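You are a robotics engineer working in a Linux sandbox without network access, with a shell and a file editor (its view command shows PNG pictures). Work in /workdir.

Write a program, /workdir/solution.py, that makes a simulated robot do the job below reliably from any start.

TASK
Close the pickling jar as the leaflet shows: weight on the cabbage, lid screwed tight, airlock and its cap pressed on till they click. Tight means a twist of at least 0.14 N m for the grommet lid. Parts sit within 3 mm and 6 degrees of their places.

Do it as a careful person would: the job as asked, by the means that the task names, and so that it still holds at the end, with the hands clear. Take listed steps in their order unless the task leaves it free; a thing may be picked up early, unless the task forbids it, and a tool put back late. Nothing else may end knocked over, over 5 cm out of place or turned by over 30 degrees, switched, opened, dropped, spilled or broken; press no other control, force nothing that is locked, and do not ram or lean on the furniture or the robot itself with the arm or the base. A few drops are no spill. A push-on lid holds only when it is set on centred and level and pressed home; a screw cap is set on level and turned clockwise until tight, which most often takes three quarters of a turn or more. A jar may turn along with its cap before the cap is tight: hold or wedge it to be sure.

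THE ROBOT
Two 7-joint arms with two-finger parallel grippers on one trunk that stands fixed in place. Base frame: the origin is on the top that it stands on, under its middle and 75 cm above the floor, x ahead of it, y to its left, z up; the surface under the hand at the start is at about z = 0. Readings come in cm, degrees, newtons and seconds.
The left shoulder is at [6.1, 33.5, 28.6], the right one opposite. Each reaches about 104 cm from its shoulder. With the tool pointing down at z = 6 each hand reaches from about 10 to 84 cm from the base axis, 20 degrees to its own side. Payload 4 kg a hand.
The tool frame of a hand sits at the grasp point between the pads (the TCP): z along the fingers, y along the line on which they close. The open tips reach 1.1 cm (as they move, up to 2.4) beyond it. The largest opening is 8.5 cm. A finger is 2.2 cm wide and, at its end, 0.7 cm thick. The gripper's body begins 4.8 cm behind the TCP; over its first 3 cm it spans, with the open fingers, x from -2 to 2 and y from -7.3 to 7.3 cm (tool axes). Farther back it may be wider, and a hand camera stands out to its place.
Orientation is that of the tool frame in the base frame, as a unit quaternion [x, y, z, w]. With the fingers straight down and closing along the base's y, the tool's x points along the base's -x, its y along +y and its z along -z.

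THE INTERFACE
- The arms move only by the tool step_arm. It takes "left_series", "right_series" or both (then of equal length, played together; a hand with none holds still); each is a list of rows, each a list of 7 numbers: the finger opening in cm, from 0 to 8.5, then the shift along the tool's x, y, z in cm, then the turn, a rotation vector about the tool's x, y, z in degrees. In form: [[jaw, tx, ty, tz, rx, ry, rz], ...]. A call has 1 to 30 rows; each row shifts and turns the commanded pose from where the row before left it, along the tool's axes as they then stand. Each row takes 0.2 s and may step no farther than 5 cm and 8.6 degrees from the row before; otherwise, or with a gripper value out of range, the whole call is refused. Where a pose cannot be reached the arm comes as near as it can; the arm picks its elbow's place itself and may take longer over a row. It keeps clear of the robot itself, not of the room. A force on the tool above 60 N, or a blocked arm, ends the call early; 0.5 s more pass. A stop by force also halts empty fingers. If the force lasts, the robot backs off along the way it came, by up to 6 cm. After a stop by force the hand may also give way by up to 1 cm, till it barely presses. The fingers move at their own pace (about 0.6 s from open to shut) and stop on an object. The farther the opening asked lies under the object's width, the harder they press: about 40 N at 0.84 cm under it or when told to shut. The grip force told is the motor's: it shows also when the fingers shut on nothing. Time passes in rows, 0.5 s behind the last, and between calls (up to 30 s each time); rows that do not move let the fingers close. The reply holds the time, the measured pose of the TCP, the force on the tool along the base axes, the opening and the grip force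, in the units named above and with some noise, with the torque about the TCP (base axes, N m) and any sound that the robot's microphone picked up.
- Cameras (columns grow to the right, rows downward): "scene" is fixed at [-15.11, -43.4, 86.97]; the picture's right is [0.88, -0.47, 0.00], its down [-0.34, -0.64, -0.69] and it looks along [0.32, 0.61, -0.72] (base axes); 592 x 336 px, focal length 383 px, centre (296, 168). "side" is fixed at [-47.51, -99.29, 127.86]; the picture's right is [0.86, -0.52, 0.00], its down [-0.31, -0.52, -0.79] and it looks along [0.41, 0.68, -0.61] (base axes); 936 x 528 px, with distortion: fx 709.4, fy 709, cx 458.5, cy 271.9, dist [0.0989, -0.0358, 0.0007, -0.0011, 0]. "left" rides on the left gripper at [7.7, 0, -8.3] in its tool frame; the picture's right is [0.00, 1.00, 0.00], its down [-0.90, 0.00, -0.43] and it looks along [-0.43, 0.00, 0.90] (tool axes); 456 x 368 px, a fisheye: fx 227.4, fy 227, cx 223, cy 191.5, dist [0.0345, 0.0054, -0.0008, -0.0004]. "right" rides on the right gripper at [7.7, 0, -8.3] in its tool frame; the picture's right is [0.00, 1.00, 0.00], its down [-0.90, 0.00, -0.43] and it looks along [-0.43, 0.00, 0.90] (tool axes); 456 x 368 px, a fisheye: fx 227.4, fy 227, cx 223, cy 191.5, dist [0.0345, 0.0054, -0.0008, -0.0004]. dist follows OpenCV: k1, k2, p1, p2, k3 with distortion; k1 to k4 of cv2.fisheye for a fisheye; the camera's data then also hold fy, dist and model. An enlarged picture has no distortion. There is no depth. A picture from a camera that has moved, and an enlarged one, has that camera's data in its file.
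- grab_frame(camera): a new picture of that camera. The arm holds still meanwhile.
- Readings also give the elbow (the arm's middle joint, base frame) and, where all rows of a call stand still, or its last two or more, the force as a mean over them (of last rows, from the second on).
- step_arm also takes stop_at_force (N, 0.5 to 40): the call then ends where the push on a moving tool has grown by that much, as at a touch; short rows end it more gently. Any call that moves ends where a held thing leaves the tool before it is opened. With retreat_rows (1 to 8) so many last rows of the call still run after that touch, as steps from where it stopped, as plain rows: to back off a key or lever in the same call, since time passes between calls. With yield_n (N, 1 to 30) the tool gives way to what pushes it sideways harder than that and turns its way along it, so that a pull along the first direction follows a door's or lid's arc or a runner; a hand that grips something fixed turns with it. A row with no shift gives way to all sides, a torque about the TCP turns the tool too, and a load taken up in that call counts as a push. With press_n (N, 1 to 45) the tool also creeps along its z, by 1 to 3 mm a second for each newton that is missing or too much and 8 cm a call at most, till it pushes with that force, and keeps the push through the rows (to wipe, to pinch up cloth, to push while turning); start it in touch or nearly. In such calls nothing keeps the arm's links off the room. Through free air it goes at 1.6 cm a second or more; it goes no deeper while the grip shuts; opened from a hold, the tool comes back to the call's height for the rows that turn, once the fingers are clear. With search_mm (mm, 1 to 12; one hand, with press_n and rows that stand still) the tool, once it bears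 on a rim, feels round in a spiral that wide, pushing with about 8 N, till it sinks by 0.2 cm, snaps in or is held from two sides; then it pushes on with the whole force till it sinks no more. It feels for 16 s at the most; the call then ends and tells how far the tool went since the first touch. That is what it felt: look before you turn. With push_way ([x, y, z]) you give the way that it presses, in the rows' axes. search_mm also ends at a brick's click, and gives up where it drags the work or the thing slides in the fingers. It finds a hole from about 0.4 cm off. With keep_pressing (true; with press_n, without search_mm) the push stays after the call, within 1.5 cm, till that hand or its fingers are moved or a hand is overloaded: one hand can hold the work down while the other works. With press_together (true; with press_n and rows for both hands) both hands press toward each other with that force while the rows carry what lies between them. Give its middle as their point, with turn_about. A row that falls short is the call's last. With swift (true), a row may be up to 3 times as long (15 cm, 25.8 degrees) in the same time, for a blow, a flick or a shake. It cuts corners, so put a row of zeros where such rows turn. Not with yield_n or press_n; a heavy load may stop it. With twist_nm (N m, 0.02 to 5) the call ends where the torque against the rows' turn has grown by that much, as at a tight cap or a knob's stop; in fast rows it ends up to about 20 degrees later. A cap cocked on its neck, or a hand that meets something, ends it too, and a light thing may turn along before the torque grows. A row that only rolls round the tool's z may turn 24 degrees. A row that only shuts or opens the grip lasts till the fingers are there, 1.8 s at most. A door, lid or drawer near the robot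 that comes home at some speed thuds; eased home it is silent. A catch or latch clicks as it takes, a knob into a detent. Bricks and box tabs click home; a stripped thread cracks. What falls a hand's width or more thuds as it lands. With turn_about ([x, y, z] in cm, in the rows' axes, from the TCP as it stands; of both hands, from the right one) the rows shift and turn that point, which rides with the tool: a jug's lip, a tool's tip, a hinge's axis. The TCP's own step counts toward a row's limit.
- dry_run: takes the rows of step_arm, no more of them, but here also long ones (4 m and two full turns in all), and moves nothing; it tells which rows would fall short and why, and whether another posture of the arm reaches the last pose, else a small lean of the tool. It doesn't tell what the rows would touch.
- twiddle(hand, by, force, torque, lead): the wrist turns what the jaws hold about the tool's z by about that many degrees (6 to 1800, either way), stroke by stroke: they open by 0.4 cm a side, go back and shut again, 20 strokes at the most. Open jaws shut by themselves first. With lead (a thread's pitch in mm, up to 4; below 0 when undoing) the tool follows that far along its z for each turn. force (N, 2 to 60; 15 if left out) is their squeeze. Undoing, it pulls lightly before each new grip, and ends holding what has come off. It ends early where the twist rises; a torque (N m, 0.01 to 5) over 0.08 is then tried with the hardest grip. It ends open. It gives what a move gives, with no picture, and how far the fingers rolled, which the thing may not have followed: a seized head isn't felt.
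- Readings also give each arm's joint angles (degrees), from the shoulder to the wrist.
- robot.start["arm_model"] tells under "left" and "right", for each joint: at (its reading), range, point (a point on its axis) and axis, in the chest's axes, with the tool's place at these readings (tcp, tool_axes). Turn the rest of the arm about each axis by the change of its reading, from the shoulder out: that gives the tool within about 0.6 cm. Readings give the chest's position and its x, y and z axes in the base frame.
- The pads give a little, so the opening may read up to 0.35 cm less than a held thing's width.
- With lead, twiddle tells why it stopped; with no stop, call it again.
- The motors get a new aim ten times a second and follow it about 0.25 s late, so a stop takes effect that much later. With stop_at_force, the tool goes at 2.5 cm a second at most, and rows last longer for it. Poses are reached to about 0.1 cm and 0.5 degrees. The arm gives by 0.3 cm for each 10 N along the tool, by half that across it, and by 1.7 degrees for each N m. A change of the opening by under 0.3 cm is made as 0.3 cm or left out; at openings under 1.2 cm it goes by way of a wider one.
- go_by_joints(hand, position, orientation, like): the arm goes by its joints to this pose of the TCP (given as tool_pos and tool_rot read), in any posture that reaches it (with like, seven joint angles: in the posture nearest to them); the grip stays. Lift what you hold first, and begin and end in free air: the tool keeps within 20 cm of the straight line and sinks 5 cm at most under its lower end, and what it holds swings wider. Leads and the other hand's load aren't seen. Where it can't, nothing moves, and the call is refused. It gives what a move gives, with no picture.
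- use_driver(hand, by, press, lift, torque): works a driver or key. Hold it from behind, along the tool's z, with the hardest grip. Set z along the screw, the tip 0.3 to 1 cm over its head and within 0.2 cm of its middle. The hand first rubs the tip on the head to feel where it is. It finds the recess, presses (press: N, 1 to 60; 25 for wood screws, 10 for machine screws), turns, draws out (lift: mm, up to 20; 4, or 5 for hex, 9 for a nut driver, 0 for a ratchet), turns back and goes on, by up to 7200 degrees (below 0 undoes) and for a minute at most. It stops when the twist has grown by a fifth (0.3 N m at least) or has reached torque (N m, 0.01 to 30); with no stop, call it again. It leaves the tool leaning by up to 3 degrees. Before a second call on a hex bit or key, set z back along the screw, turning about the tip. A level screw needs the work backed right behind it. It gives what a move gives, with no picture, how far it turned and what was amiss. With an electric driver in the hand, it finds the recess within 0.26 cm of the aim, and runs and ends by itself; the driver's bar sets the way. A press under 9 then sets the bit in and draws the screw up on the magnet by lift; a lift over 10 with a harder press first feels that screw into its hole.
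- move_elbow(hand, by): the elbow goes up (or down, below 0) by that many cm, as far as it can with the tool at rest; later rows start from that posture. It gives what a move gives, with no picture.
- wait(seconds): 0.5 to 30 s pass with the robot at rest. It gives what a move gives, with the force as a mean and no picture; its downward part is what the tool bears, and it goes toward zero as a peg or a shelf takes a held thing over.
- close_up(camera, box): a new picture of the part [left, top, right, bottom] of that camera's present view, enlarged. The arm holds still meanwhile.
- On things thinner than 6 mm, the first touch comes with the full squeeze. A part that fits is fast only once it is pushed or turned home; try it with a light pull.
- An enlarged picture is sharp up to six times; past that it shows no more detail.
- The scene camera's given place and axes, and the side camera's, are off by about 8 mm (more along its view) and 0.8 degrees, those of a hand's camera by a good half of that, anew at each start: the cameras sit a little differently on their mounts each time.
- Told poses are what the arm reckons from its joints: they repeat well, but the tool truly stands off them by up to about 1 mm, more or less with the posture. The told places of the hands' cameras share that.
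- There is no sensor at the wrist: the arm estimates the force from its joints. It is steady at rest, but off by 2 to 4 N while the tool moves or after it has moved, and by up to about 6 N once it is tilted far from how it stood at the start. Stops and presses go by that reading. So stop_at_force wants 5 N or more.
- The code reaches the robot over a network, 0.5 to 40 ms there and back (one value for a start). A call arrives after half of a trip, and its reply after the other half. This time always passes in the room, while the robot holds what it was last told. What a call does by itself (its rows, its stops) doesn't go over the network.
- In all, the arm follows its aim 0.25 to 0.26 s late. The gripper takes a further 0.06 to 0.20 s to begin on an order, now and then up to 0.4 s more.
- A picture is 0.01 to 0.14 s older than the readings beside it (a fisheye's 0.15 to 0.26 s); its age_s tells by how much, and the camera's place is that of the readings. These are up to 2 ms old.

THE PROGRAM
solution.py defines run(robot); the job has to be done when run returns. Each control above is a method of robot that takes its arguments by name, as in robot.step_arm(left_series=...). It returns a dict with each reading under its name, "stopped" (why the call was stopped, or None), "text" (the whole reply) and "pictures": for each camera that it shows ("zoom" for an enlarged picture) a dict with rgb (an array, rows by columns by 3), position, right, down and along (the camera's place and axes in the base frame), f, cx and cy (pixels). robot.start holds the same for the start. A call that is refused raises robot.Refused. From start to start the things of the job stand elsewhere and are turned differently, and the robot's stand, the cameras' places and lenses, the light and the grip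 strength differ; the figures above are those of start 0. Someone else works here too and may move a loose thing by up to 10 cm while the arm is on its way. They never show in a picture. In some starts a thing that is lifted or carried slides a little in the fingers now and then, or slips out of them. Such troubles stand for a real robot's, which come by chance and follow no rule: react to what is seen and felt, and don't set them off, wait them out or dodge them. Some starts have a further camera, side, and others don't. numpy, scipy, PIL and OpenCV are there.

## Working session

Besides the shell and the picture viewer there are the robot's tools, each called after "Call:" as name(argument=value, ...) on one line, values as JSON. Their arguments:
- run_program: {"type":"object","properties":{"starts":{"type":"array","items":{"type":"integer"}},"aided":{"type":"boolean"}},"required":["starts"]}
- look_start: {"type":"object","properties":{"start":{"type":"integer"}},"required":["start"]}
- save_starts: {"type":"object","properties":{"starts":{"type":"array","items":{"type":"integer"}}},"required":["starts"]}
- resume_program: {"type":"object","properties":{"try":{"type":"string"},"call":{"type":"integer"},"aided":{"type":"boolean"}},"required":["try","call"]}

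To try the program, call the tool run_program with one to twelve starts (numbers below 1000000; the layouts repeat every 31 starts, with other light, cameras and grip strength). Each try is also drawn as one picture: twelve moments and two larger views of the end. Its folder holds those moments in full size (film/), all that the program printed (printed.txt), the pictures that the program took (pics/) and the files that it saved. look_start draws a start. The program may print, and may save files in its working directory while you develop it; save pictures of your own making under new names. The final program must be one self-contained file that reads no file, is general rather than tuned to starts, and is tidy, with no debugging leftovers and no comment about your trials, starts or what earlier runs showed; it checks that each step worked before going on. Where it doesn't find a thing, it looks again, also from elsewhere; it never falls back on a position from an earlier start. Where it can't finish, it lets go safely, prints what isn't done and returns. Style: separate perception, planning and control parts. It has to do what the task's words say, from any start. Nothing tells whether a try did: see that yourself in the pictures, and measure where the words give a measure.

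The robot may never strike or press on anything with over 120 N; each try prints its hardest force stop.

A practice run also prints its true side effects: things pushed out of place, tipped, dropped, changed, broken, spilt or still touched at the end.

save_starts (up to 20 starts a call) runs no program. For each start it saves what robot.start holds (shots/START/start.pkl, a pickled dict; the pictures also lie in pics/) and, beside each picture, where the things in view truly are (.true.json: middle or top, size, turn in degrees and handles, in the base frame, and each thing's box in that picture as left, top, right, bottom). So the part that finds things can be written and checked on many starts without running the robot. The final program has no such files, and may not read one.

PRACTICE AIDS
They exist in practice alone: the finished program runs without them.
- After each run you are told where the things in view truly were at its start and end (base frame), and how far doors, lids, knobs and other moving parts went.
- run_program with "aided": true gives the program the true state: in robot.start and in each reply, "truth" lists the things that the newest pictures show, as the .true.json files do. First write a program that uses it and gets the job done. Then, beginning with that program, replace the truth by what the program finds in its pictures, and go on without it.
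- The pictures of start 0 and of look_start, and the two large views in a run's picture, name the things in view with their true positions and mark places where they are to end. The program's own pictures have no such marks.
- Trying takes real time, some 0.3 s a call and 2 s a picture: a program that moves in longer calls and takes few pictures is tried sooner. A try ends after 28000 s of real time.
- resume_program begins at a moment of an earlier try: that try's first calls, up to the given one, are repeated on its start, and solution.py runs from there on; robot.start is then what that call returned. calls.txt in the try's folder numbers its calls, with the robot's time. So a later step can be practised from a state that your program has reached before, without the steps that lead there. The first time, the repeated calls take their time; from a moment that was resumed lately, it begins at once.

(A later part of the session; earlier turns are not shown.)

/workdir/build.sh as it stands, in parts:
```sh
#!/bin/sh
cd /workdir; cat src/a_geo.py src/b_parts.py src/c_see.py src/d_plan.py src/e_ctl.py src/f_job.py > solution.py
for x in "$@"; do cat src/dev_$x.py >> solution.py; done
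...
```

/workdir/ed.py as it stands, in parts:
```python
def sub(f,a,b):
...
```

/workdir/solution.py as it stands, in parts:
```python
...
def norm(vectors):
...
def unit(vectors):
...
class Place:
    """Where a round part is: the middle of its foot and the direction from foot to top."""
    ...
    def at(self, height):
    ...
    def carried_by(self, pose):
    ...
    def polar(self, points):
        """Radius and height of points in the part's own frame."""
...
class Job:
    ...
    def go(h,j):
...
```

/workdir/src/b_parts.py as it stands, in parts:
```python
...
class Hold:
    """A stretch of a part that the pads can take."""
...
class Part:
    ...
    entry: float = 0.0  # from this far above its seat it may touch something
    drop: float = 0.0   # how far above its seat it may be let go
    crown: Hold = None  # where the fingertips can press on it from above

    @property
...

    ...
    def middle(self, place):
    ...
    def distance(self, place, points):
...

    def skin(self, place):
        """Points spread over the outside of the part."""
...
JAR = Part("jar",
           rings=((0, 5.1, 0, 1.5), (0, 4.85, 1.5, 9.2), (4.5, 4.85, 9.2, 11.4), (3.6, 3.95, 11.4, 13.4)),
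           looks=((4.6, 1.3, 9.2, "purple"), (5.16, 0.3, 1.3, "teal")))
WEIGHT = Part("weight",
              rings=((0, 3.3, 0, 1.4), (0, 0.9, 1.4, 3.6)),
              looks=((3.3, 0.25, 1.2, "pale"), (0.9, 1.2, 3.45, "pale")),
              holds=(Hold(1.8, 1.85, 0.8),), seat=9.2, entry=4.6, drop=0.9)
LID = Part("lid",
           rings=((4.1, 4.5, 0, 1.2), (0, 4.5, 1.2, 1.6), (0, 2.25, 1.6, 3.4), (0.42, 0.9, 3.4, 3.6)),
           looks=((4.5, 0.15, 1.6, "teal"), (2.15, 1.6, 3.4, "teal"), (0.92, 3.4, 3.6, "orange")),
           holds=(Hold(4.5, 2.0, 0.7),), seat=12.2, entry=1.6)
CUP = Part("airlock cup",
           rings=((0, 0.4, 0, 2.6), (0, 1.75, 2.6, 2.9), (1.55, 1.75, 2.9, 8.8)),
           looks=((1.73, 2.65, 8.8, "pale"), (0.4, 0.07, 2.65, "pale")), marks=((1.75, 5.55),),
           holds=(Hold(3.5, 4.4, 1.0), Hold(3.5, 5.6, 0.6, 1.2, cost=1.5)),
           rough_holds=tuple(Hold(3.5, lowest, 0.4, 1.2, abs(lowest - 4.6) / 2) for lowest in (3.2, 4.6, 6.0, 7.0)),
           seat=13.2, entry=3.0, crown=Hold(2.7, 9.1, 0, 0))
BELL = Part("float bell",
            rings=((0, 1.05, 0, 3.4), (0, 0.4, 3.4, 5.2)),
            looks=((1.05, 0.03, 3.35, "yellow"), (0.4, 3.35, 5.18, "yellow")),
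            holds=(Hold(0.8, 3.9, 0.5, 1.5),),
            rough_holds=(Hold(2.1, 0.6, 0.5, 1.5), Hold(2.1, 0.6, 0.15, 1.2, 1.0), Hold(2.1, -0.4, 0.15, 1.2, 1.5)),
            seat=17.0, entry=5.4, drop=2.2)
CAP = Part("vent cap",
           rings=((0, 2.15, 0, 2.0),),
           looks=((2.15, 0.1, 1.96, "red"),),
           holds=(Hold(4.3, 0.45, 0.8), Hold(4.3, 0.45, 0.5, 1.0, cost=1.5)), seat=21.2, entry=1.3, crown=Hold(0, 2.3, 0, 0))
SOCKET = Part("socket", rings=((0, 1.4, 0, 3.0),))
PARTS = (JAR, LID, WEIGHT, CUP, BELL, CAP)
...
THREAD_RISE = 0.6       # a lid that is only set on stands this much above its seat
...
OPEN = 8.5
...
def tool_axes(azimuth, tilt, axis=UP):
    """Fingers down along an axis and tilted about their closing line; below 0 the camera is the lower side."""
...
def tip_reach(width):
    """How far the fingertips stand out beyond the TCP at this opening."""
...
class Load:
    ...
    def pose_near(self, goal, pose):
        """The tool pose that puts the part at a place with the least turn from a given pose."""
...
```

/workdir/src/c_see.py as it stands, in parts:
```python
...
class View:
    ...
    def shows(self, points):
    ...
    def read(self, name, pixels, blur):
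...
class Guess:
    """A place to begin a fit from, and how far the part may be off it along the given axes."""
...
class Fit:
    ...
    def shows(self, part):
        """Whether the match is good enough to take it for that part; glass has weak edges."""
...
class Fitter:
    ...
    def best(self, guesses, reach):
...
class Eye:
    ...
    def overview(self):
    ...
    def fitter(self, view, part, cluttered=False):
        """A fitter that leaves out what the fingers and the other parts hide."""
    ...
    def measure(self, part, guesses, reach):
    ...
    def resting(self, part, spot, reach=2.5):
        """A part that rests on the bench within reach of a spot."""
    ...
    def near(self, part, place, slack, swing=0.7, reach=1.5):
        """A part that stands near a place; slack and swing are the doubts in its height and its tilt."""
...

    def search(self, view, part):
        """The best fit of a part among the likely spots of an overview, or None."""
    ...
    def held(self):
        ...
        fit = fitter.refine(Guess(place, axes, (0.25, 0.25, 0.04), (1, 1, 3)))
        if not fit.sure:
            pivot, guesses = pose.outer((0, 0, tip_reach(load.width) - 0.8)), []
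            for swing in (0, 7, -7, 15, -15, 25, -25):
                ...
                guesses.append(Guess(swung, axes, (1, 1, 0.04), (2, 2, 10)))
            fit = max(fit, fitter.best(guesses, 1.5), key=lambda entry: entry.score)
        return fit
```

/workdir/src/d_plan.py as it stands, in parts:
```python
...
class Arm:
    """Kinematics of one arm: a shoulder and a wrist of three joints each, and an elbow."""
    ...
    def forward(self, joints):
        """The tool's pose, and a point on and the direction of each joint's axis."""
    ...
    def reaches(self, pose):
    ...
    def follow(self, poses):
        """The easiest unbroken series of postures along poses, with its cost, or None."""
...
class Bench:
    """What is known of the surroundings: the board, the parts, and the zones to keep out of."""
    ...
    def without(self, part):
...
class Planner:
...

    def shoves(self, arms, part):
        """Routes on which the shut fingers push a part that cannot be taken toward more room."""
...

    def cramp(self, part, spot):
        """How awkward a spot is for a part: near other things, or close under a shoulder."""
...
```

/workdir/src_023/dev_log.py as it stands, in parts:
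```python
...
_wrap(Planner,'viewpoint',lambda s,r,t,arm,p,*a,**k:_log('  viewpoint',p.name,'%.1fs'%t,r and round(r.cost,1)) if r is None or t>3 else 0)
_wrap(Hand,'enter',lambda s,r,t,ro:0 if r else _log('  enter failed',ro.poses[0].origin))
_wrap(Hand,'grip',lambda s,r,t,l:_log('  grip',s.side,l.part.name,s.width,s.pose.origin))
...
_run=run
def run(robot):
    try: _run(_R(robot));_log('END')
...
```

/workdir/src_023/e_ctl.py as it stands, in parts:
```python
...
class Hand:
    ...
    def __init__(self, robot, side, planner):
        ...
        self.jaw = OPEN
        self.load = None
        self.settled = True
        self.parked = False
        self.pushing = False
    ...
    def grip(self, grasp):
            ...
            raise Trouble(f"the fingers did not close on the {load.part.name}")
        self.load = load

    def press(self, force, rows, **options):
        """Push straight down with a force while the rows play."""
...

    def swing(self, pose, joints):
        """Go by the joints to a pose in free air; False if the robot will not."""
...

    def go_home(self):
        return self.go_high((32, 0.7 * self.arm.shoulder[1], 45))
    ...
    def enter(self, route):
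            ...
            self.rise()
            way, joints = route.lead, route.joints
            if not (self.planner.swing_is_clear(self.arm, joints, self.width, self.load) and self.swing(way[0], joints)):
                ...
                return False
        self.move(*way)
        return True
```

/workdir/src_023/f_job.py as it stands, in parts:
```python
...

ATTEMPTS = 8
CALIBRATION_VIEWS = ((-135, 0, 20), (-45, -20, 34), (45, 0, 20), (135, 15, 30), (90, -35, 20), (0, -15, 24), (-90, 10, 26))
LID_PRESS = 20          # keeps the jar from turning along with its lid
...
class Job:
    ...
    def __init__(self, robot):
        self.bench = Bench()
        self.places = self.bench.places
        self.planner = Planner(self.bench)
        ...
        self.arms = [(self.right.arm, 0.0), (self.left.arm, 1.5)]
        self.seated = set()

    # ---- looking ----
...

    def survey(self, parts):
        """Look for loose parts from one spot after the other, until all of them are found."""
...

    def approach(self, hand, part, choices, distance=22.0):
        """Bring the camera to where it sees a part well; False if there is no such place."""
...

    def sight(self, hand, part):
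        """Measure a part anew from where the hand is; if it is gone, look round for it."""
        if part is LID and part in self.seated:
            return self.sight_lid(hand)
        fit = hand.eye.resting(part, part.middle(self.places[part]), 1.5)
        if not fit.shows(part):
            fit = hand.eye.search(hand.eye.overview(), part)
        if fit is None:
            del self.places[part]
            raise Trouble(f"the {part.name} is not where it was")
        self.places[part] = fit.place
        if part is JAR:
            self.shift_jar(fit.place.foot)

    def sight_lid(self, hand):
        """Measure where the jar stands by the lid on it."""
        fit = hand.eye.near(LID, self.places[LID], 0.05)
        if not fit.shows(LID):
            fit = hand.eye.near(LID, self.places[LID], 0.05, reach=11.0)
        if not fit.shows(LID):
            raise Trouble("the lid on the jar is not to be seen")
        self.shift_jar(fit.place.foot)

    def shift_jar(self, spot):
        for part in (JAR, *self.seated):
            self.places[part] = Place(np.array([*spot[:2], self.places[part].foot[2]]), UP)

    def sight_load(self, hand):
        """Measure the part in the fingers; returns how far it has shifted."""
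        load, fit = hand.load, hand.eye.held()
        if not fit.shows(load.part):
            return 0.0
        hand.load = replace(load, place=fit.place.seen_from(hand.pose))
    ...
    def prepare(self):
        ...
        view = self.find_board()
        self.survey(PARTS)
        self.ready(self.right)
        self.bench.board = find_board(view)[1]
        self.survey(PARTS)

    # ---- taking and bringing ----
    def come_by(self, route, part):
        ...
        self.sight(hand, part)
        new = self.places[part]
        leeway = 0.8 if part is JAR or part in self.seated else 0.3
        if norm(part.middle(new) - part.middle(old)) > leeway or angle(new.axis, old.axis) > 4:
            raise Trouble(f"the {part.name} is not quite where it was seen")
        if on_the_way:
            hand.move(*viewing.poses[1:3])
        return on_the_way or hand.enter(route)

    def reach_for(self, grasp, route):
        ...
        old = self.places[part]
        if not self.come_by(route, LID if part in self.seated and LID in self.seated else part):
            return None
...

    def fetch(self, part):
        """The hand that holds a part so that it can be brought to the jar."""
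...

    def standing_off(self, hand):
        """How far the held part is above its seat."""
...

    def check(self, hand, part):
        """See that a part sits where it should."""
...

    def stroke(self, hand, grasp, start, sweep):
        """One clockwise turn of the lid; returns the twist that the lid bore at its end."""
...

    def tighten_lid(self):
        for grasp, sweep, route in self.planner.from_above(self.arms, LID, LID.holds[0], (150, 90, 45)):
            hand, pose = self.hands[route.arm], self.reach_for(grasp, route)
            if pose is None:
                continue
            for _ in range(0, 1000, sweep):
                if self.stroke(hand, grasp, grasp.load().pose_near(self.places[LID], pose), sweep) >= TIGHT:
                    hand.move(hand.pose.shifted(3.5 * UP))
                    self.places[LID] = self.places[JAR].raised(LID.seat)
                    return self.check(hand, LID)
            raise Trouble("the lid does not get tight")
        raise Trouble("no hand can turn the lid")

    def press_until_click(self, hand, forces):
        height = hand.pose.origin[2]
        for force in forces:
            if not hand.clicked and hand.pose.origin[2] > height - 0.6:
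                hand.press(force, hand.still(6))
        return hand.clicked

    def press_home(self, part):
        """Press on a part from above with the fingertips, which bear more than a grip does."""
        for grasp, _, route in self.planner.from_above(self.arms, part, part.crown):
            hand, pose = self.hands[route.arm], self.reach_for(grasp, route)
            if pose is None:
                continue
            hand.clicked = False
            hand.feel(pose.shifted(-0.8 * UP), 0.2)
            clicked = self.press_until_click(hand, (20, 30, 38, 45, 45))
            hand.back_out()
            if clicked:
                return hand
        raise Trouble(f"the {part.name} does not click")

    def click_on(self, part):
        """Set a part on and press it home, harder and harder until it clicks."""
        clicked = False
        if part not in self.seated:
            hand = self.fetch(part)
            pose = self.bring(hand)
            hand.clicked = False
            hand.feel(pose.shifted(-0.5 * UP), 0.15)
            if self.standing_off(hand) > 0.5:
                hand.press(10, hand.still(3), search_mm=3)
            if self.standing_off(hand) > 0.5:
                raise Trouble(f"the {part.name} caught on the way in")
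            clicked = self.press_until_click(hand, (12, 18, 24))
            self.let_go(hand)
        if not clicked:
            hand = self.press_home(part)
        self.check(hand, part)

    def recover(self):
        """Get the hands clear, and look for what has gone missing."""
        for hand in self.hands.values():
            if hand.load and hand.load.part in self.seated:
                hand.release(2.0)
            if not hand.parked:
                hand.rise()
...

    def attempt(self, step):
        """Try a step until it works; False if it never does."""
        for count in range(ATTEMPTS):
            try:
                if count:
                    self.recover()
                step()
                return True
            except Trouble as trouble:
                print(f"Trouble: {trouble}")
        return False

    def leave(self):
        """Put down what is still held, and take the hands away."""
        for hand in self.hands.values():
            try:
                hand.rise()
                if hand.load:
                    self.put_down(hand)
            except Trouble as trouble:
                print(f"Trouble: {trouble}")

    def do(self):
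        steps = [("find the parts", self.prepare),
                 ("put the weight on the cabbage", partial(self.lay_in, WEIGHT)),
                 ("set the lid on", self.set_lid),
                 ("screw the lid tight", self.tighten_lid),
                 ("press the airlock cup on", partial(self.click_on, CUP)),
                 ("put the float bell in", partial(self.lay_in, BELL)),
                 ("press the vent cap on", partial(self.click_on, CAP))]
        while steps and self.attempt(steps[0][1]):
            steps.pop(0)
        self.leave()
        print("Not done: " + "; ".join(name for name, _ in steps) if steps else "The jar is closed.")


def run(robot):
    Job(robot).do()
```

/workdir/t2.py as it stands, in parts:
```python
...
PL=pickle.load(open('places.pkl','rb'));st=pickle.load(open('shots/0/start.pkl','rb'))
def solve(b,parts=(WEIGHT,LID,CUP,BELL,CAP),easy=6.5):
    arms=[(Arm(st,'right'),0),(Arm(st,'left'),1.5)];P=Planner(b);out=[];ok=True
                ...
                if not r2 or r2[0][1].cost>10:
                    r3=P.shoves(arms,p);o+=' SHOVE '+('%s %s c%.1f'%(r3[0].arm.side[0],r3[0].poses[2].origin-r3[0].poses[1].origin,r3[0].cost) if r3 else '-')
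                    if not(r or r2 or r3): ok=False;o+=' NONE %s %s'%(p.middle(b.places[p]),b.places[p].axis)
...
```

```bash
cd /workdir && cat > t14.py <<'E'
from t2 import *
import collections
for name in('016s11','017s44','017s47'):
    b=bench_of(name)
    for p in(WEIGHT,LID,CUP): b.places[p]=b.places[JAR].raised(p.seat)
    P=Planner(b);arms=[(Arm(st,'right'),0),(Arm(st,'left'),1.5)];place=b.places[BELL];part=BELL
    m=BELL.middle(place);print(name,m,b.board.inner(m),b.floor(m))
    C=collections.Counter()
    for (arm,_),az,tilt,w in itertools.product(arms,range(0,360,15),range(-60,61,10),(90,-90)):
        way=heading(w);axes=tool_axes(az,tilt)
        front=Pose(m-tip_reach(0)*axes[:,2],axes);front=front.shifted((b.floor(m)+.1-lowest_point(front,0,None))*UP)
        start=next((p for p in (front.shifted(-k*way) for k in np.arange(1,9,.5)) if part.distance(place,p.outer(body_balls(0)[:,:3])).min()>.6),None)
        if start is None: C[arm.side,w,'nostart']+=1;continue
        c=b.clearance(placed_balls([start],body_balls(0)))
        r='reach' if not arm.reaches(start) else 'clear' if c<0 else 'route' if P.route(arm,[start.shifted(5*UP),start],0) is None else 'push' if Planner(b.without(part)).route(arm,[start.shifted(5*UP),start,start.shifted(3.6*way)],0) is None else 'ok'
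        C[arm.side,w,r]+=1
        if r in('ok','push'): print('  ',arm.side,az,tilt,w,r,start.origin,round(c,2))
    print(sorted(C.items()))
E
python3 t14.py
```

```text
016s11 [ 13.85 -30.29   1.05] [-16.6    1.43   1.05] 0.0
   right 45 40 -90 push [ 14.96 -26.19   2.87] 0.1
   right 45 50 -90 push [ 15.17 -26.47   2.71] 0.1
   right 60 40 -90 ok [ 14.64 -25.94   2.87] 0.1
   right 60 50 -90 ok [ 14.79 -26.18   2.71] 0.1
   right 75 40 -90 ok [ 14.26 -25.78   2.87] 0.1
   right 75 50 -90 ok [ 14.34 -25.99   2.71] 0.1
   right 90 40 -90 push [ 13.85 -26.23   2.87] 0.1
   right 90 50 -90 ok [ 13.85 -25.93   2.71] 0.1
   right 225 -40 -90 push [ 14.96 -26.19   2.87] 0.1
   right 270 -60 -90 push [ 13.85 -27.19   5.19] 0.1
   right 270 -50 -90 push [ 13.85 -26.43   3.04] 0.1
   right 270 -40 -90 push [ 13.85 -26.23   2.87] 0.1
   left 45 40 -90 push [ 14.96 -26.19   2.87] 0.1
   left 45 50 -90 push [ 15.17 -26.47   2.71] 0.1
   left 60 40 -90 ok [ 14.64 -25.94   2.87] 0.1
   left 60 50 -90 ok [ 14.79 -26.18   2.71] 0.1
   left 75 40 -90 ok [ 14.26 -25.78   2.87] 0.1
   left 75 50 -90 ok [ 14.34 -25.99   2.71] 0.1
   left 90 40 -90 push [ 13.85 -26.23   2.87] 0.1
   left 90 50 -90 ok [ 13.85 -25.93   2.71] 0.1
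   left 210 -20 -90 push [ 14.57 -26.38   2.96] 0.1
   left 225 -40 -90 push [ 14.96 -26.19   2.87] 0.1
   left 225 -30 -90 push [ 14.71 -26.43   2.96] 0.1
   left 225 -20 -90 push [ 14.44 -26.2    2.96] 0.1
   left 240 -30 -90 ok [ 14.46 -26.24   2.96] 0.1
   left 240 -20 -90 ok [ 14.27 -26.57   2.96] 0.1
   left 255 -30 -90 ok [ 14.17 -26.12   2.96] 0.1
   left 255 -20 -90 push [ 14.07 -26.49   2.96] 0.1
   left 270 -60 -90 push [ 13.85 -27.19   5.19] 0.1
   left 270 -50 -90 push [ 13.85 -26.43   3.04] 0.1
   left 270 -40 -90 push [ 13.85 -26.23   2.87] 0.1
[(('left', -90, 'clear'), 200), (('left', -90, 'ok'), 8), (('left', -90, 'push'), 11), (('left', -90, 'reach'), 70), (('left', -90, 'route'), 23), (('left', 90, 'clear'), 187), (('left', 90, 'reach'), 124), (('left', 90, 'route'), 1), (('right', -90, 'clear'), 68), (('right', -90, 'ok'), 5), (('right', -90, 'push'), 7), (('right', -90, 'reach'), 218), (('right', -90, 'route'), 14), (('right', 90, 'clear'), 74), (('right', 90, 'reach'), 236), (('right', 90, 'route'), 2)]
017s44 [ 8.75 -4.26  0.99] [-16.75  -2.25   0.99] 0.0
   left 60 -20 90 push [ 8.33 -7.98  2.96] 0.01
   left 75 -20 90 push [ 8.53 -8.06  2.96] 0.1
   left 75 -10 90 push [ 8.64 -7.67  2.89] 0.1
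   left 90 -20 90 push [ 8.75 -8.09  2.96] 0.1
   left 90 -10 90 push [ 8.75 -7.68  2.89] 0.1
   left 105 -20 90 ok [ 8.96 -8.06  2.96] 0.1
   left 105 -10 90 push [ 8.86 -7.67  2.89] 0.1
   left 120 -20 90 ok [ 9.16 -7.98  2.96] 0.1
   left 120 -10 90 ok [ 8.96 -8.13  2.89] 0.1
   left 135 -30 90 push [ 9.61 -8.12  2.96] 0.1
   left 135 -20 90 push [ 9.34 -8.35  2.96] 0.1
   left 135 -10 90 ok [ 9.05 -8.06  2.89] 0.1
   left 150 -20 90 push [ 9.47 -8.18  2.96] 0.08
   left 150 -10 90 push [ 9.11 -7.97  2.89] 0.1
   left 150 0 90 push [ 8.75 -7.76  2.73] 0.1
   left 240 20 90 push [ 8.33 -7.98  2.96] 0.01
   left 255 10 90 push [ 8.64 -7.67  2.89] 0.1
   left 255 20 90 push [ 8.53 -8.06  2.96] 0.1
   left 270 10 90 push [ 8.75 -7.68  2.89] 0.1
   left 270 20 90 push [ 8.75 -8.09  2.96] 0.1
   left 285 10 90 push [ 8.86 -7.67  2.89] 0.1
   left 285 20 90 ok [ 8.96 -8.06  2.96] 0.1
   left 300 10 90 ok [ 8.96 -8.13  2.89] 0.1
   left 300 20 90 ok [ 9.16 -7.98  2.96] 0.1
   left 315 10 90 push [ 9.05 -8.06  2.89] 0.1
   left 315 20 90 push [ 9.34 -8.35  2.96] 0.1
   left 315 30 90 push [ 9.61 -8.12  2.96] 0.1
   left 330 10 90 push [ 9.11 -7.97  2.89] 0.1
   left 330 20 90 push [ 9.47 -8.18  2.96] 0.08
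   left 345 10 90 push [ 9.16 -7.87  2.89] 0.1
   left 345 20 90 push [ 9.55 -7.98  2.96] 0.1
[(('left', -90, 'clear'), 256), (('left', -90, 'reach'), 54), (('left', -90, 'route'), 2), (('left', 90, 'clear'), 233), (('left', 90, 'ok'), 7), (('left', 90, 'push'), 24), (('left', 90, 'reach'), 25), (('left', 90, 'route'), 23), (('right', -90, 'clear'), 252), (('right', -90, 'reach'), 57), (('right', -90, 'route'), 3), (('right', 90, 'clear'), 206), (('right', 90, 'reach'), 102), (('right', 90, 'route'), 4)]
017s47 [  8.71 -23.23   1.09] [-16.9  -12.5    1.09] 0.0
   right 60 30 -90 push [  9.32 -19.18   2.96] 0.1
   right 75 30 -90 push [  9.03 -19.06   2.96] 0.1
   right 90 30 -90 push [  8.71 -19.02   2.96] 0.1
   right 90 40 -90 ok [  8.71 -19.17   2.87] 0.1
   right 90 50 -90 ok [  8.71 -18.87   2.71] 0.0
   right 105 30 -90 push [  8.4  -19.06   2.96] 0.1
   right 165 50 -90 push [  6.91 -19.75   2.71] 0.1
   right 165 60 -90 ok [  6.68 -19.69   2.47] 0.1
   right 255 -30 -90 push [  9.03 -19.06   2.96] 0.1
   right 270 -30 -90 push [  8.71 -19.02   2.96] 0.1
   right 285 -30 -90 push [  8.4  -19.06   2.96] 0.1
   right 330 -60 -90 ok [  6.89 -21.18   5.19] 0.1
   right 345 -50 -90 push [  6.91 -19.75   3.04] 0.1
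   left 0 20 -90 push [  9.54 -19.73   2.96] 0.1
   left 0 30 -90 ok [  9.93 -19.73   2.96] 0.1
   left 15 20 -90 push [  9.52 -19.52   2.96] 0.1
   left 30 20 -90 ok [  9.43 -19.32   2.96] 0.06
   left 45 20 -90 push [  9.3  -19.14   2.96] 0.1
   left 60 30 -90 ok [  9.32 -19.18   2.96] 0.1
   left 75 30 -90 ok [  9.03 -19.06   2.96] 0.1
   left 90 30 -90 ok [  8.71 -19.02   2.96] 0.1
   left 90 40 -90 ok [  8.71 -19.17   2.87] 0.1
   left 90 50 -90 ok [  8.71 -18.87   2.71] 0.0
   left 105 30 -90 ok [  8.4  -19.06   2.96] 0.1
   left 120 20 -90 ok [  8.3  -19.01   2.96] 0.1
   left 135 20 -90 push [  8.12 -19.14   2.96] 0.1
   left 150 10 -90 push [  8.35 -19.52   2.89] 0.1
   left 150 20 -90 push [  7.99 -19.32   2.96] 0.1
   left 210 0 -90 push [  8.71 -19.73   2.73] 0.1
   left 225 0 -90 push [  8.71 -19.73   2.73] 0.1
   left 240 0 -90 push [  8.71 -19.73   2.73] 0.1
   left 255 -30 -90 push [  9.03 -19.06   2.96] 0.1
   left 255 -20 -90 ok [  8.93 -19.43   2.96] 0.1
   left 255 -10 -90 ok [  8.82 -19.82   2.89] 0.1
   left 255 0 -90 push [  8.71 -19.73   2.73] 0.1
   left 270 -30 -90 ok [  8.71 -19.02   2.96] 0.1
   left 270 -20 -90 ok [  8.71 -19.4    2.96] 0.1
   left 270 -10 -90 ok [  8.71 -19.81   2.89] 0.1
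   left 285 -30 -90 ok [  8.4  -19.06   2.96] 0.1
   left 285 -20 -90 ok [  8.5  -19.43   2.96] 0.1
   left 285 -10 -90 ok [  8.6  -19.82   2.89] 0.1
   left 285 0 -90 push [  8.71 -19.73   2.73] 0.1
   left 300 -20 -90 ok [  8.3  -19.01   2.96] 0.1
   left 300 -10 -90 ok [  8.5  -19.37   2.89] 0.1
   left 300 0 -90 push [  8.71 -19.73   2.73] 0.1
   left 315 -20 -90 ok [  8.12 -19.14   2.96] 0.1
   left 315 -10 -90 push [  8.41 -19.43   2.89] 0.1
   left 330 -20 -90 push [  7.99 -19.32   2.96] 0.1
   left 330 -10 -90 push [  8.35 -19.52   2.89] 0.1
[(('left', -90, 'clear'), 148), (('left', -90, 'ok'), 20), (('left', -90, 'push'), 16), (('left', -90, 'reach'), 33), (('left', -90, 'route'), 95), (('left', 90, 'clear'), 240), (('left', 90, 'reach'), 67), (('left', 90, 'route'), 5), (('right', -90, 'clear'), 76), (('right', -90, 'ok'), 4), (('right', -90, 'push'), 9), (('right', -90, 'reach'), 206), (('right', -90, 'route'), 17), (('right', 90, 'clear'), 76), (('right', 90, 'reach'), 232), (('right', 90, 'route'), 4)]
```

```bash
cd /workdir && python3 - <<'E'
s=open('src/d_plan.py').read()
a=s.index('    def shoves(');b=s.index('    def cramp(')
s=s[:a]+'''    def rakes(self, arms, part):
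        """Routes on which one of the open fingers draws a part that cannot be taken toward more room."""
        bench, place = self.bench, self.bench.places[part]
        middle, skin, hand = part.middle(place), part.skin(place), body_balls(OPEN)
        rest = Planner(bench.without(part))

        def check(option):
            arm, way, length, axes, finger = option
            level = Pose(middle - axes @ (0, finger * OPEN / 2, tip_reach(OPEN)), axes)
            level = level.shifted((bench.floor(middle) + 0.1 - lowest_point(level, OPEN, None)) * UP)
            starts = (level.shifted(-back * way) for back in np.arange(1, 7, 0.4))
            start = next((pose for pose in starts if part.distance(place, pose.outer(hand[:, :3])).min() > 0.5), None)
            if start is None:
                return None
            poses = [start.shifted(5 * UP), start, start.shifted((length + 0.5) * way)]
            return self.route(arm, poses[:2], OPEN) and rest.route(arm, poses, OPEN)

        options = []
        for way, length in itertools.product(map(heading, range(0, 360, 15)), (3, 6)):
            swept = np.vstack([skin + step * way for step in range(1, length + 1)])
            free = rest.bench.clearance(np.column_stack([swept, np.zeros(len(swept))]), None, False) > 0.3
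            gain = self.cramp(part, middle) - self.cramp(part, middle + length * way)
            if free and gain > 0.3 and bench.floor_distance(swept).min() > -0.2:
                askew = abs(np.sin(2 * np.radians(angle(way, place.axis))))
                for (arm, extra), azimuth, tilt in itertools.product(arms, range(0, 360, 15), range(-50, 51, 10)):
                    axes = tool_axes(azimuth, tilt)
                    finger = -1 if axes[:, 1] @ way > 0 else 1
                    options.append((extra - 2 * gain + 2 * askew + (tilt / 35) ** 2, (arm, way, length, axes, finger)))
        return [route for _, route in self.cheapest(options, check, 3)]

'''+s[b:]
open('src/d_plan.py','w').write(s)
E
sed -i 's/P.shoves/P.rakes/; s/easy=6.5/easy=8.5/' t2.py; python3 t2.py 11 44 47; cat t10.py
```

```text
016s11  cup r t99* c10.6 OPEN r t99 c7.8 7s | bell - OPEN - SHOVE - NONE [ 13.85 -30.29   1.05] [-1.    0.01  0.02] 13s |  cap r t-27 c4.5 2s
017s44  cup r t65 c5.4 2s | bell - OPEN l t90* c10.9 SHOVE l [-0.  -6.5  0. ] c2.1 17s |  cap r t0 c0.1 0s
017s47  cup r t73 c6.0 1s | bell - OPEN l t99* c11.7 SHOVE - 18s |  cap r t-27 c4.0 1s
from t2 import *
def layout(seed):
    r=np.random.default_rng(seed);b=Bench()
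    o=np.array([[25.5,3],[25.5,3],[25.5,-2],[25.5,-2],[25.5,-37],[25.5,-37],[30.2,-31],[30.2,-31],[30,8],[25.6,-10.6]][r.integers(10)])
    b.board=Pose(np.array([*o,0]),np.eye(3));b.places={JAR:Place(np.array([*(o+[-3.5,-1]),1.1]),UP)}
    rng={WEIGHT:((0,10),(-22,18)),LID:((-2,9),(9,21)),CUP:((-13.3,-4),(0,25)),BELL:((-15.5,0),(-22,17)),CAP:((-13.5,-1),(-24.5,8))}
    for p,(xs,ys) in rng.items():
        for _ in range(999):
            c=np.array([r.uniform(*xs),r.uniform(*ys)]);pl=Place(np.array([*(o+c),1.1]),UP)
            if p is CUP: a=heading(r.uniform(0,360));pl=Place(np.array([*(o+c),2.85])-4.4*a,a)
            if p is BELL and c[0]<-13: a=heading(180+r.uniform(-6,6));pl=Place(np.array([o[0]-16.7,o[1]+c[1],1.05])-2.6*a,a)
            S=p.skin(pl)
            if b.clearance(np.column_stack([S,np.zeros(len(S))]),None,False)>.7: break
        b.places[p]=pl
    return b
if __name__=='__main__':
  for seed in range(int(sys.argv[1]),int(sys.argv[2])):
    b=layout(seed);o=b.board.origin;ok,s=solve(b,(CUP,BELL,CAP));print(seed,o[:2],s,flush=True)
```

```bash
cd /workdir && python3 - <<'E'
s=open('src/d_plan.py').read()
a=s.index('    def rakes(');b=s.index('    def cramp(')
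s=s[:a]+'''    def rakes(self, arms, part):
        """Ways to draw a part that cannot be taken toward more room with a fingertip: (opening, route) pairs."""
        place = self.bench.places[part]
        middle, skin, floor = part.middle(place), part.skin(place), self.bench.floor(part.middle(place))
        rest = Planner(self.bench.without(part))

        def check(option):
            arm, width, touching, way, length = option
            hand = body_balls(width)[:, :3]
            starts = (touching.shifted(-back * way) for back in np.arange(0.5, 7, 0.4))
            start = next((pose for pose in starts if part.distance(place, pose.outer(hand)).min() > 0.4), None)
            for above in [] if start is None else [start.shifted(3 * UP), start.shifted(2 * UP - 5 * start.axes[:, 2])]:
                poses = [above, start, start.shifted((length + 0.4) * way)]
                route = self.route(arm, poses[:2], width) and rest.route(arm, poses, width)
                if route:
                    return route
            return None

        moves, options = [], []
        for way, length in itertools.product(map(heading, range(0, 360, 15)), (3, 6)):
            swept = np.vstack([skin + step * way for step in range(1, length + 1)])
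            free = rest.bench.clearance(np.column_stack([swept, np.zeros(len(swept))]), None, False) > 0.3
            gain = self.cramp(part, middle) - self.cramp(part, middle + length * way)
            if free and gain > 0.3 and self.bench.floor_distance(swept).min() > -0.2:
                moves.append((2 * abs(np.sin(2 * np.radians(angle(way, place.axis)))) - 2 * gain, way, length))
        for (arm, extra), azimuth, tilt, finger, lift in itertools.product(arms, range(0, 360, 15), range(-50, 51, 10), (0, 1, -1), (0.1, 1.0)):
            axes, width = tool_axes(azimuth, tilt), OPEN * abs(finger)
            pose = Pose(middle - axes @ (0, finger * OPEN / 2, tip_reach(width)), axes)
            pose = pose.shifted((floor + lift - lowest_point(pose, width, None)) * UP)
            if arm.reaches(pose) and rest.bench.clearance(placed_balls([pose], body_balls(width))) > 0:
                options += [(cost + extra + lift + (tilt / 35) ** 2, (arm, width, pose, way, length)) for cost, way, length in moves]
        return [(option[1], route) for option, route in self.cheapest(options, check, 3)]

'''+s[b:]
open('src/d_plan.py','w').write(s)
s=open('t2.py').read()
s=s.replace("'%s %s c%.1f'%(r3[0].arm.side[0],r3[0].poses[2].origin-r3[0].poses[1].origin,r3[0].cost)","'%s w%.0f %s c%.1f'%(r3[0][1].arm.side[0],r3[0][0],r3[0][1].poses[2].origin-r3[0][1].poses[1].origin,r3[0][1].cost)")
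open('t2.py','w').write(s)
E
python3 t2.py 11 44 47
```

```text
016s11  cup r t99* c10.6 OPEN r t99 c7.8 7s | bell - OPEN - SHOVE l w8 [0.  6.4 0. ] c1.5 9s |  cap r t-27 c4.5 1s
017s44  cup r t65 c5.4 2s | bell - OPEN l t90* c10.9 SHOVE l w8 [-0.  -6.4  0. ] c1.0 18s |  cap r t0 c0.1 1s
017s47  cup r t73 c6.0 2s | bell - OPEN l t99* c11.7 SHOVE r w8 [0.  6.4 0. ] c-2.6 17s |  cap r t-27 c4.0 1s
```

```bash
cd /workdir && (timeout 550 python3 t10.py 0 45 > /tmp/a.txt & timeout 550 python3 t10.py 45 90 > /tmp/b.txt; wait); cat /tmp/a.txt /tmp/b.txt | wc -l; cat /tmp/a.txt /tmp/b.txt | grep SHOVE | tr '|' '\n' | grep SHOVE
```

```text
90
  cap r t55* c10.5 OPEN l t45* c12.8 SHOVE l w8 [-3.2   5.54  0.  ] c0.6 23s
11 [25.5  3. ]  cup - OPEN r t65* c12.1 SHOVE r w8 [4.53 4.53 0.  ] c-2.4 12s 
  cap - OPEN - SHOVE r w8 [-2.4 -2.4  0. ] c-0.3 22s
24 [25.5 -2. ]  cup - OPEN r t-81*k-28 c12.7 SHOVE r w8 [-4.53 -4.53  0.  ] c-1.0 24s 
25 [ 25.5 -37. ]  cup - OPEN - SHOVE r w0 [ 0.88 -3.28  0.  ] c2.6 16s 
31 [ 25.5 -37. ]  cup - OPEN r t55k-28 c14.0 SHOVE r w0 [ 1.7  -2.94  0.  ] c2.6 16s 
40 [ 25.5 -37. ]  cup l t99* c13.3 OPEN l t-90* c10.8 SHOVE r w8 [5.54 3.2  0.  ] c4.3 12s 
46 [ 25.5 -37. ]  cup - OPEN r t55k-15 c11.2 SHOVE r w0 [3.4 0.  0. ] c2.0 12s 
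  cap - OPEN - SHOVE l w8 [-2.94  1.7   0.  ] c1.8 24s
50 [ 30.2 -31. ]  cup - OPEN l t107* c10.0 SHOVE l w8 [0.  3.4 0. ] c0.5 13s 
 bell r t-55 c11.7 OPEN l t45 c11.5 SHOVE l w8 [-3.2   5.54  0.  ] c2.5 27s 
  cap - OPEN - SHOVE l w8 [-0.88  3.28  0.  ] c4.0 18s
55 [ 25.6 -10.6]  cup - OPEN r t99* c10.1 SHOVE - 10s 
 bell - OPEN - SHOVE l w8 [ 0.88 -3.28  0.  ] c1.9 13s 
65 [25.5  3. ]  cup - OPEN r t-115*k-28 c11.9 SHOVE r w8 [-6.18 -1.66  0.  ] c-1.2 21s 
73 [30  8]  cup l t55* c10.5 OPEN r t81* c10.1 SHOVE r w8 [3.2  5.54 0.  ] c-4.3 9s 
76 [ 25.5 -37. ]  cup - OPEN l t81* c10.9 SHOVE l w8 [0.  3.4 0. ] c3.1 14s 
 bell - OPEN r t55*k15 c10.9 SHOVE r w0 [-0.  -6.4  0. ] c0.8 7s 
81 [25.5  3. ]  cup - OPEN r t65k28 c11.3 SHOVE r w8 [4.53 4.53 0.  ] c0.2 6s 
 bell - OPEN - SHOVE l w8 [-0.  -6.4  0. ] c4.8 13s 
 bell - OPEN - SHOVE l w8 [0.  6.4 0. ] c1.0 7s 
 bell - OPEN l t99* c10.8 SHOVE l w8 [0.  6.4 0. ] c-3.1 13s 
  cap - OPEN - SHOVE - NONE [ 14.29 -34.29   2.1 ] [0. 0. 1.] 10s
```

```bash
cd /workdir && python3 - <<'E'
import ed
# ---- parts
B='b_parts.py'
ed.sub(B,'''    drop: float = 0.0   # how far above its seat it may be let go
''','''    drop: float = 0.0   # how far above its seat it may be let go
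    play: tuple = ()    # how far beside and above its seat it can be once it is set on
''')
ed.sub(B,'''    def skin(self, place):''','''    def sits(self, place, jar):
        """Whether it stands on the jar, centred, level and low enough."""
        beside, height = jar.polar(place.foot)
        return beside < self.play[0] and -1 < height - self.seat < self.play[1] and place.tilt < 6

    def skin(self, place):''')
ed.sub(B,'seat=9.2, entry=4.6, drop=0.9)','seat=9.2, entry=4.6, drop=0.9, play=(1.5, 0.8))')
ed.sub(B,'seat=12.2, entry=1.6)','seat=12.2, entry=1.6, play=(0.8, 1.0))')
ed.sub(B,'seat=13.2, entry=3.0, crown','seat=13.2, entry=3.0, play=(0.5, 0.8), crown')
ed.sub(B,'seat=17.0, entry=5.4, drop=2.2)','seat=17.0, entry=5.4, drop=2.2, play=(0.6, 1.0))')
ed.sub(B,' seat=21.2, entry=1.3, crown','\n           seat=21.2, entry=1.3, play=(0.5, 0.6), crown')
ed.sub(B,'''SOCKET = Part(''','''KNOB_TOP = Hold(1.8, 2.5, 0.8, 1.0)     # takes the weight where the jar's neck leaves little room
SOCKET = Part(''')
# ---- perception
C='c_see.py'
ed.sub(C,'''    def search(self, view, part):''','''    def on_jar(self, part, expected):
        """A part that should be at a place on the jar, but may have stuck higher up or askew."""
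        fit = self.near(part, expected, 0.05)
        if fit.quality > 0.8 and part.sits(fit.place, self.bench.places[JAR]):
            return fit
        axes = [UP, *(unit(UP + 0.35 * heading(azimuth)) for azimuth in range(0, 360, 60))]
        guesses = [Guess(Place(expected.at(height + part.height / 2) - axis * part.height / 2, axis),
                         np.eye(3), (3, 3, 0.7), (10, 10, 1))
                   for height in np.linspace(0, part.entry, 3) for axis in axes]
        return max(fit, self.measure(part, guesses, 3.0), key=lambda entry: entry.score)

    def search(self, view, part):''')
ed.sub(C,'''        if not fit.sure:
''','''        if not fit.sure or fit.score < 0.8:
''')
ed.sub(C,'''            fit = max(fit, fitter.best(guesses, 1.5), key=lambda entry: entry.score)
''','''            other = fitter.best(guesses, 1.5)
            fit = other if other.score > fit.score + 0.06 else fit
''')
# ---- planner
ed.sub('d_plan.py','''                poses = [above, start, start.shifted((length + 0.4) * way)]
''','''                poses = [above, start, *(pose.shifted((length + 0.4) * way) for pose in (start, above))]
''')
# ---- control
K='e_ctl.py'
s=open('src/'+K).read()
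a=s.index('    def swing(');b=s.index('    def go_home(')
s=s[:a]+'''    def can_swing(self, joints):
        return self.planner.swing_is_clear(self.arm, joints, self.width, self.load)

    def swing(self, joints, splits=2):
        """Go by the joints to a posture in free air, in shorter legs if the robot refuses a long one."""
        self.parked = False
        pose, halfway = self.arm.forward(joints)[0], (self.arm.joints + joints) / 2
        try:
            return self.call(self.robot.go_by_joints, hand=self.side, position=pose.origin.tolist(),
                             orientation=Rotation.from_matrix(pose.axes).as_quat().tolist(), like=joints.tolist())
        except self.robot.Refused:
            return splits > 0 and self.can_swing(joints) and self.swing(halfway, splits - 1) and self.swing(joints, splits - 1)

    def go_high(self, position):
        followed = self.arm.follow([Pose(np.array(position, float), tool_axes(0, 0))])
        return followed is not None and self.swing(followed[1][0])

'''+s[b:]
a=s.index('            way, joints = route.lead');b=s.index('        self.move(*way)')
s=s[:a]+'''            way = route.lead
            arrived = self.can_swing(route.joints) and self.swing(route.joints) or self.go_home() and self.swing(route.joints)
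            if not (arrived and self.can_follow(way + route.poses[1:])):
                return False
'''+s[b:]
s=s.replace('''        self.load = None
        self.settled''','''        self.load = None
        self.tries = 0          # how often the load has been brought to the jar in this grip
        self.settled''').replace('''        self.load = load

''','''        self.load, self.tries = load, 0

''')
open('src/'+K,'w').write(s)

# ---- job
J='f_job.py'
s=open('src/'+J).read()
def cut(a,b,new):
    global s
    i=s.index(a);j=s.index(b,i);s=s[:i]+new+s[j:]
s=s.replace('ATTEMPTS = 8\n','ATTEMPTS = 12\nAWKWARD = 8.5           # from this cost on, a part is first moved into the open\n')
s=s.replace('''        self.seated = set()
''','''        self.seated = set()     # parts that stand in their places on the jar
        self.clicked = set()
''')
cut('    def survey(','    def approach(','''    def forget(self, part):
        self.places.pop(part, None)
        self.seated.discard(part)
        self.clicked.discard(part)

    def note(self, part, fit):
        """Take a measurement in, and judge by it whether the part is seated."""
        if part is not JAR and JAR in self.places and part.sits(fit.place, self.places[JAR]):
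            self.seated.add(part)
        else:
            self.forget(part)
        self.places[part] = fit.place

    def survey(self, parts, on_jar=False):
        """Look for parts from one spot after the other, until all of them are found."""
        for part in parts:
            self.forget(part)
        for across, along in ((3, 0), (3, 20), (3, -20), (-3, 32), (-3, -32), (12, 10), (12, -10), (-9, 12), (-9, -12)):
            x, y, _ = self.bench.board.outer((across, along, 0))
            view = self.hover(self.right, x, min(y, 12))
            for part in parts:
                fits = [] if part in self.places else [self.right.eye.search(view, part)]
                if fits and on_jar and JAR in self.places:
                    fits.append(self.right.eye.on_jar(part, self.places[JAR].raised(part.seat)))
                fits = [fit for fit in fits if fit and fit.shows(part)]
                if fits:
                    self.note(part, max(fits, key=lambda fit: fit.quality))
            if all(part in self.places for part in parts):
                return
        raise Trouble("not to be seen: " + ", ".join(part.name for part in parts if part not in self.places))

''')
cut('    def sight(self','    def shift_jar(','''    def sight(self, hand, part):
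        """Measure a part anew from where the hand is; if it is gone, look round for it."""
        old = self.places[part]
        if part is LID and part in self.seated:
            return self.sight_lid(hand)
        if old.foot[2] > self.places[JAR].at(WEIGHT.seat / 2)[2]:
            fit = hand.eye.on_jar(part, old)
        else:
            fit = hand.eye.resting(part, part.middle(old), 1.5)
            fit = fit if fit.shows(part) else hand.eye.search(hand.eye.overview(), part)
        if not (fit and fit.shows(part)):
            self.forget(part)
            raise Trouble(f"the {part.name} is not where it was")
        self.note(part, fit)
        if part is JAR:
            self.shift_jar(fit.place.foot)

    def sight_lid(self, hand):
        """Measure where the jar stands by the lid on it."""
        fit = hand.eye.near(LID, self.places[LID], 0.05)
        if not fit.shows(LID):
            fit = hand.eye.near(LID, self.places[LID], 0.05, reach=11.0)
        if not fit.shows(LID):
            raise Trouble("the lid on the jar is not to be seen")
        self.shift_jar(fit.place.foot)

    @property
    def landmark(self):
        """The part that shows best where the jar stands."""
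        return LID if LID in self.seated else JAR

''')
s=s.replace('''        if not fit.shows(load.part):
            return 0.0''','''        if not fit.sure:
            return 0.0''')
s=s.replace('''        self.survey(PARTS)

    # ---- taking''','''        self.survey(PARTS)
        self.inspect(self.right, JAR)
        self.sight(self.right, JAR)

    # ---- taking''')
cut('        new = self.places[part]\n','        if on_the_way:','''        new = self.places[part]
        shift = norm(part.middle(new) - part.middle(old))
        if shift > (0.8 if part is self.landmark else 0.3) or angle(new.axis, old.axis) > 4:
            raise Trouble(f"the {part.name} is not quite where it was seen")
        if part is JAR and shift < 0.3:     # the earlier view, from above, was the sharper one
            self.shift_jar(old.foot)
''')
cut('    def fetch(','    def standing_off(','''    def rake(self, part):
        """Draw a part out of a tight corner with a fingertip."""
        for opening, route in self.planner.rakes(self.arms, part):
            hand = self.hands[route.arm]
            self.ready(hand)
            hand.rise()
            hand.set_jaw(opening)
            if self.come_by(route, part):
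                hand.way_out, start, end, _ = route.poses
                if not hand.feel(start, 0.5):
                    hand.feel(end, 0.4)
                    shift = hand.pose.origin - start.origin
                    hand.way_out = hand.way_out.shifted(shift)
                    self.places[part] = Place(self.places[part].foot + shift, self.places[part].axis)
                hand.back_out()
                return True
        return False

    def fetch(self, part):
        """The hand that holds a part so that it can be brought to the jar."""
        for hand in self.hands.values():
            if hand.load and hand.load.part is part and hand.tries < 2 and self.planner.deliveries(hand.arm, hand.load):
                return hand
            if hand.load:
                self.put_down(hand)
        for count in range(4):
            direct = self.planner.to_the_jar(self.arms, part)
            if count == 0 and direct and direct[0][1].cost > AWKWARD:
                hand = self.take(self.planner.into_the_open(self.arms, part))
                if hand:
                    self.put_down(hand)
                    continue
            hand = self.take(direct)
            if hand and self.sight_load(hand) < 0.7:
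                return hand
            hand = hand or self.take(self.planner.into_the_open(self.arms, part))
            if hand:
                self.put_down(hand)
                continue
            raked = self.rake(part)
            self.inspect(self.right, part)
            self.sight(self.right, part)
            if not raked:
                break
        raise Trouble(f"the {part.name} is out of the fingers' reach")

    def bring(self, hand):
        """Carry the held part over the jar and line it up; returns the tool's pose at the end of its way down."""
        part = hand.load.part
        hand.tries += 1
        for route in self.planner.deliveries(hand.arm, hand.load, 3):
            hover, end = (hand.load.place.carried_by(pose).foot[2] - self.places[JAR].foot[2] for pose in route.poses)
            if not self.come_by(route, self.landmark):
                continue
            for _ in range(3):
                hand.move(hand.load.pose_near(self.places[JAR].raised(hover), route.poses[0]))
                shift = self.sight_load(hand)
                if shift > 1.0:
                    raise Trouble(f"the {part.name} has slid in the fingers")
                if shift < 0.3:
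                    break
            hand.eye.near(self.landmark, self.places[self.landmark], 0.05, reach=0.5)
            hand.way_out = hand.load.pose_near(self.places[JAR].raised(hover), route.poses[0])
            hand.move(hand.way_out.shifted(-1.5 * UP))
            return hand.way_out.shifted((end - hover) * UP)
        raise Trouble(f"the arm cannot bring the {part.name} to the jar")

''')
cut('    def check(self','    def stroke(','''    def set_on(self, part, highest):
        """Lower a part until it bears on the jar no higher than this above its seat; returns the hand."""
        hand = self.fetch(part)
        pose = self.bring(hand)
        hand.clicked = False
        met = hand.feel(pose.shifted(-0.5 * UP), 0.15)
        if self.standing_off(hand) > highest:
            hand.press(10, hand.still(3), search_mm=3)
        if not met or self.standing_off(hand) > highest:
            raise Trouble(f"the {part.name} did not come to sit in its place")
        return hand

    def check(self, hand, part):
        """See that a part sits where it should; if it does not, it counts as loose again."""
        self.inspect(hand, part)
        expected = self.places[part]
        if part is not LID:
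            self.sight(hand, self.landmark)
        fit = hand.eye.on_jar(part, self.places[part] if part is not WEIGHT else expected)
        if fit.shows(part):
            self.note(part, fit)
        else:
            self.forget(part)
        if part not in self.seated:
            raise Trouble(f"the {part.name} does not sit in its place")
        if part is LID:
            self.shift_jar(fit.place.foot)

    # ---- the steps ----

    def lay_in(self, part):
        """Lower a part to its seat, or as near as the fingers can go, and let it go."""
        hand = self.right
        if part not in self.seated:
            hand = self.fetch(part)
            pose = self.bring(hand)
            if hand.feel(pose, 0.3) and hand.pose.origin[2] > pose.origin[2] + 0.6:
                raise Trouble(f"the {part.name} caught on the way in")
            self.let_go(hand)
        self.check(hand, part)

    def off_centre(self, part):
        return (self.places[part].foot - self.places[JAR].foot) * [1, 1, 0]

    def centre_weight(self):
        """Lift the weight a little by its knob and set it down in the middle."""
        offset = self.off_centre(WEIGHT)
        for grasp, _, route in self.planner.from_above(self.arms, WEIGHT, KNOB_TOP):
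            hand, pose = self.hands[route.arm], self.reach_for(grasp, route)
            if pose is not None and not hand.feel(pose, 0.4):
                hand.grip(grasp)
                for shift in (0.3 * UP, 0.3 * UP - offset, -offset):
                    hand.feel(pose.shifted(shift), 0.2)
                hand.way_out = hand.way_out.shifted(-offset)
                self.let_go(hand)
                return self.check(hand, WEIGHT)
        raise Trouble("no hand can reach the weight in the jar")

    def lay_weight(self):
        self.lay_in(WEIGHT)
        for allowed in (0.18, 0.22, 0.25):
            if norm(self.off_centre(WEIGHT)) < allowed:
                return
            self.centre_weight()
        raise Trouble("the weight does not stay in the middle")

''')
cut('    def tighten_lid(','    def press_until_click(','''    def tighten_lid(self):
        for grasp, sweep, route in self.planner.from_above(self.arms, LID, LID.holds[0], (150, 90, 45)):
            hand, pose = self.hands[route.arm], self.reach_for(grasp, route)
            if pose is None:
                continue
            for _ in range(0, 1000, sweep):
                if self.stroke(hand, grasp, grasp.load().pose_near(self.places[LID], pose), sweep) >= TIGHT:
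                    hand.move(hand.pose.shifted(3.5 * UP))
                    self.places[LID] = self.places[JAR].raised(LID.seat)
                    return self.check(hand, LID)
            raise Trouble("the lid does not get tight")
        raise Trouble("no hand can turn the lid")

    def screw_on(self):
        hand = self.right
        if LID not in self.seated:
            hand = self.set_on(LID, THREAD_RISE + 0.3)
            self.let_go(hand, THREAD_RISE)
        self.check(hand, LID)
        self.tighten_lid()

''')
cut('    def press_home(','    def attempt(','''    def press_home(self, part):
        """Press on a part from above with the fingertips, which bear more than a grip does."""
        for grasp, _, route in self.planner.from_above(self.arms, part, part.crown):
            hand, pose = self.hands[route.arm], self.reach_for(grasp, route)
            if pose is None:
                continue
            hand.clicked = False
            if hand.feel(pose.shifted(-0.8 * UP), 0.2) and self.press_until_click(hand, (20, 30, 38, 45, 45)):
                self.clicked.add(part)
                return self.check(hand, part)
            break
        raise Trouble(f"the {part.name} does not click")

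    def click_on(self, part):
        """Set a part on and press it home, harder and harder until it clicks."""
        hand = self.right
        if part not in self.seated:
            hand = self.set_on(part, 0.5)
            if self.press_until_click(hand, (12, 18, 24)):
                self.clicked.add(part)
            self.let_go(hand)
        self.check(hand, part)
        if part not in self.clicked:
            self.press_home(part)

    def recover(self):
        """Get the hands clear, and look for what has gone missing."""
        for hand in self.hands.values():
            if hand.load and hand.load.part in self.seated:
                hand.release(1.0)
            if not hand.parked:
                hand.rise()
        held = [hand.load.part for hand in self.hands.values() if hand.load]
        missing = [part for part in PARTS if part not in self.places and part not in held]
        if missing and self.right.eye.mount.known:
            self.survey(missing, on_jar=True)

''')
cut('    def attempt(','def run(','''    def attempt(self, step):
        """Try a step until it works, in other ways as the failures add up; False if it never does."""
        for count in range(ATTEMPTS):
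            self.planner.variety = max(0, count - 1) * 1.5
            try:
                if count:
                    self.recover()
                step()
                return True
            except (Trouble, self.robot.Refused) as trouble:
                print(f"Trouble: {trouble}")
        return False

    def leave(self):
        """Put down what is still held, and take the hands away."""
        for hand in self.hands.values():
            if hand.load:
                self.put_down(hand)
            if not hand.parked:
                hand.rise()

    def do(self):
        steps = [("find the parts", self.prepare),
                 ("put the weight on the cabbage", self.lay_weight),
                 ("screw the lid on tight", self.screw_on),
                 ("press the airlock cup on", partial(self.click_on, CUP)),
                 ("put the float bell in", partial(self.lay_in, BELL)),
                 ("press the vent cap on", partial(self.click_on, CAP))]
        try:
            while steps and self.attempt(steps[0][1]):
                steps.pop(0)
        finally:
            self.attempt(self.leave)
            print("Not done: " + "; ".join(name for name, _ in steps) if steps else "The jar is closed.")


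''')
s=s.replace('''        self.bench = Bench()
''','''        self.robot = robot
        self.bench = Bench()
''')
s=s.replace("LID if part in self.seated and LID in self.seated else part","LID if {part, LID} <= self.seated else part")
open('src/'+J,'w').write(s)
ed.sub('dev_log.py',"_wrap(Hand,'enter'","_wrap(Planner,'rakes',lambda s,r,t,*a:_log(' rakes','%.0fs'%t,[(ro.arm.side,w,ro.poses[1].origin,ro.poses[2].origin,round(float(ro.cost),1)) for w,ro in r]))\n_wrap(Job,'centre_weight',before=lambda s:_log('RECENTRE',s.off_centre(WEIGHT)))\n_wrap(Job,'press_home',before=lambda s,p:_log('PRESS_HOME'))\n_wrap(Job,'check',lambda s,r,t,h,p:_log('  checked',p.name,s.off_centre(p)))\n_wrap(Hand,'enter'")
E
./build.sh log; python3 -m pyflakes solution.py 2>&1 | head
```

```text
python3.13: No module named pyflakes
```

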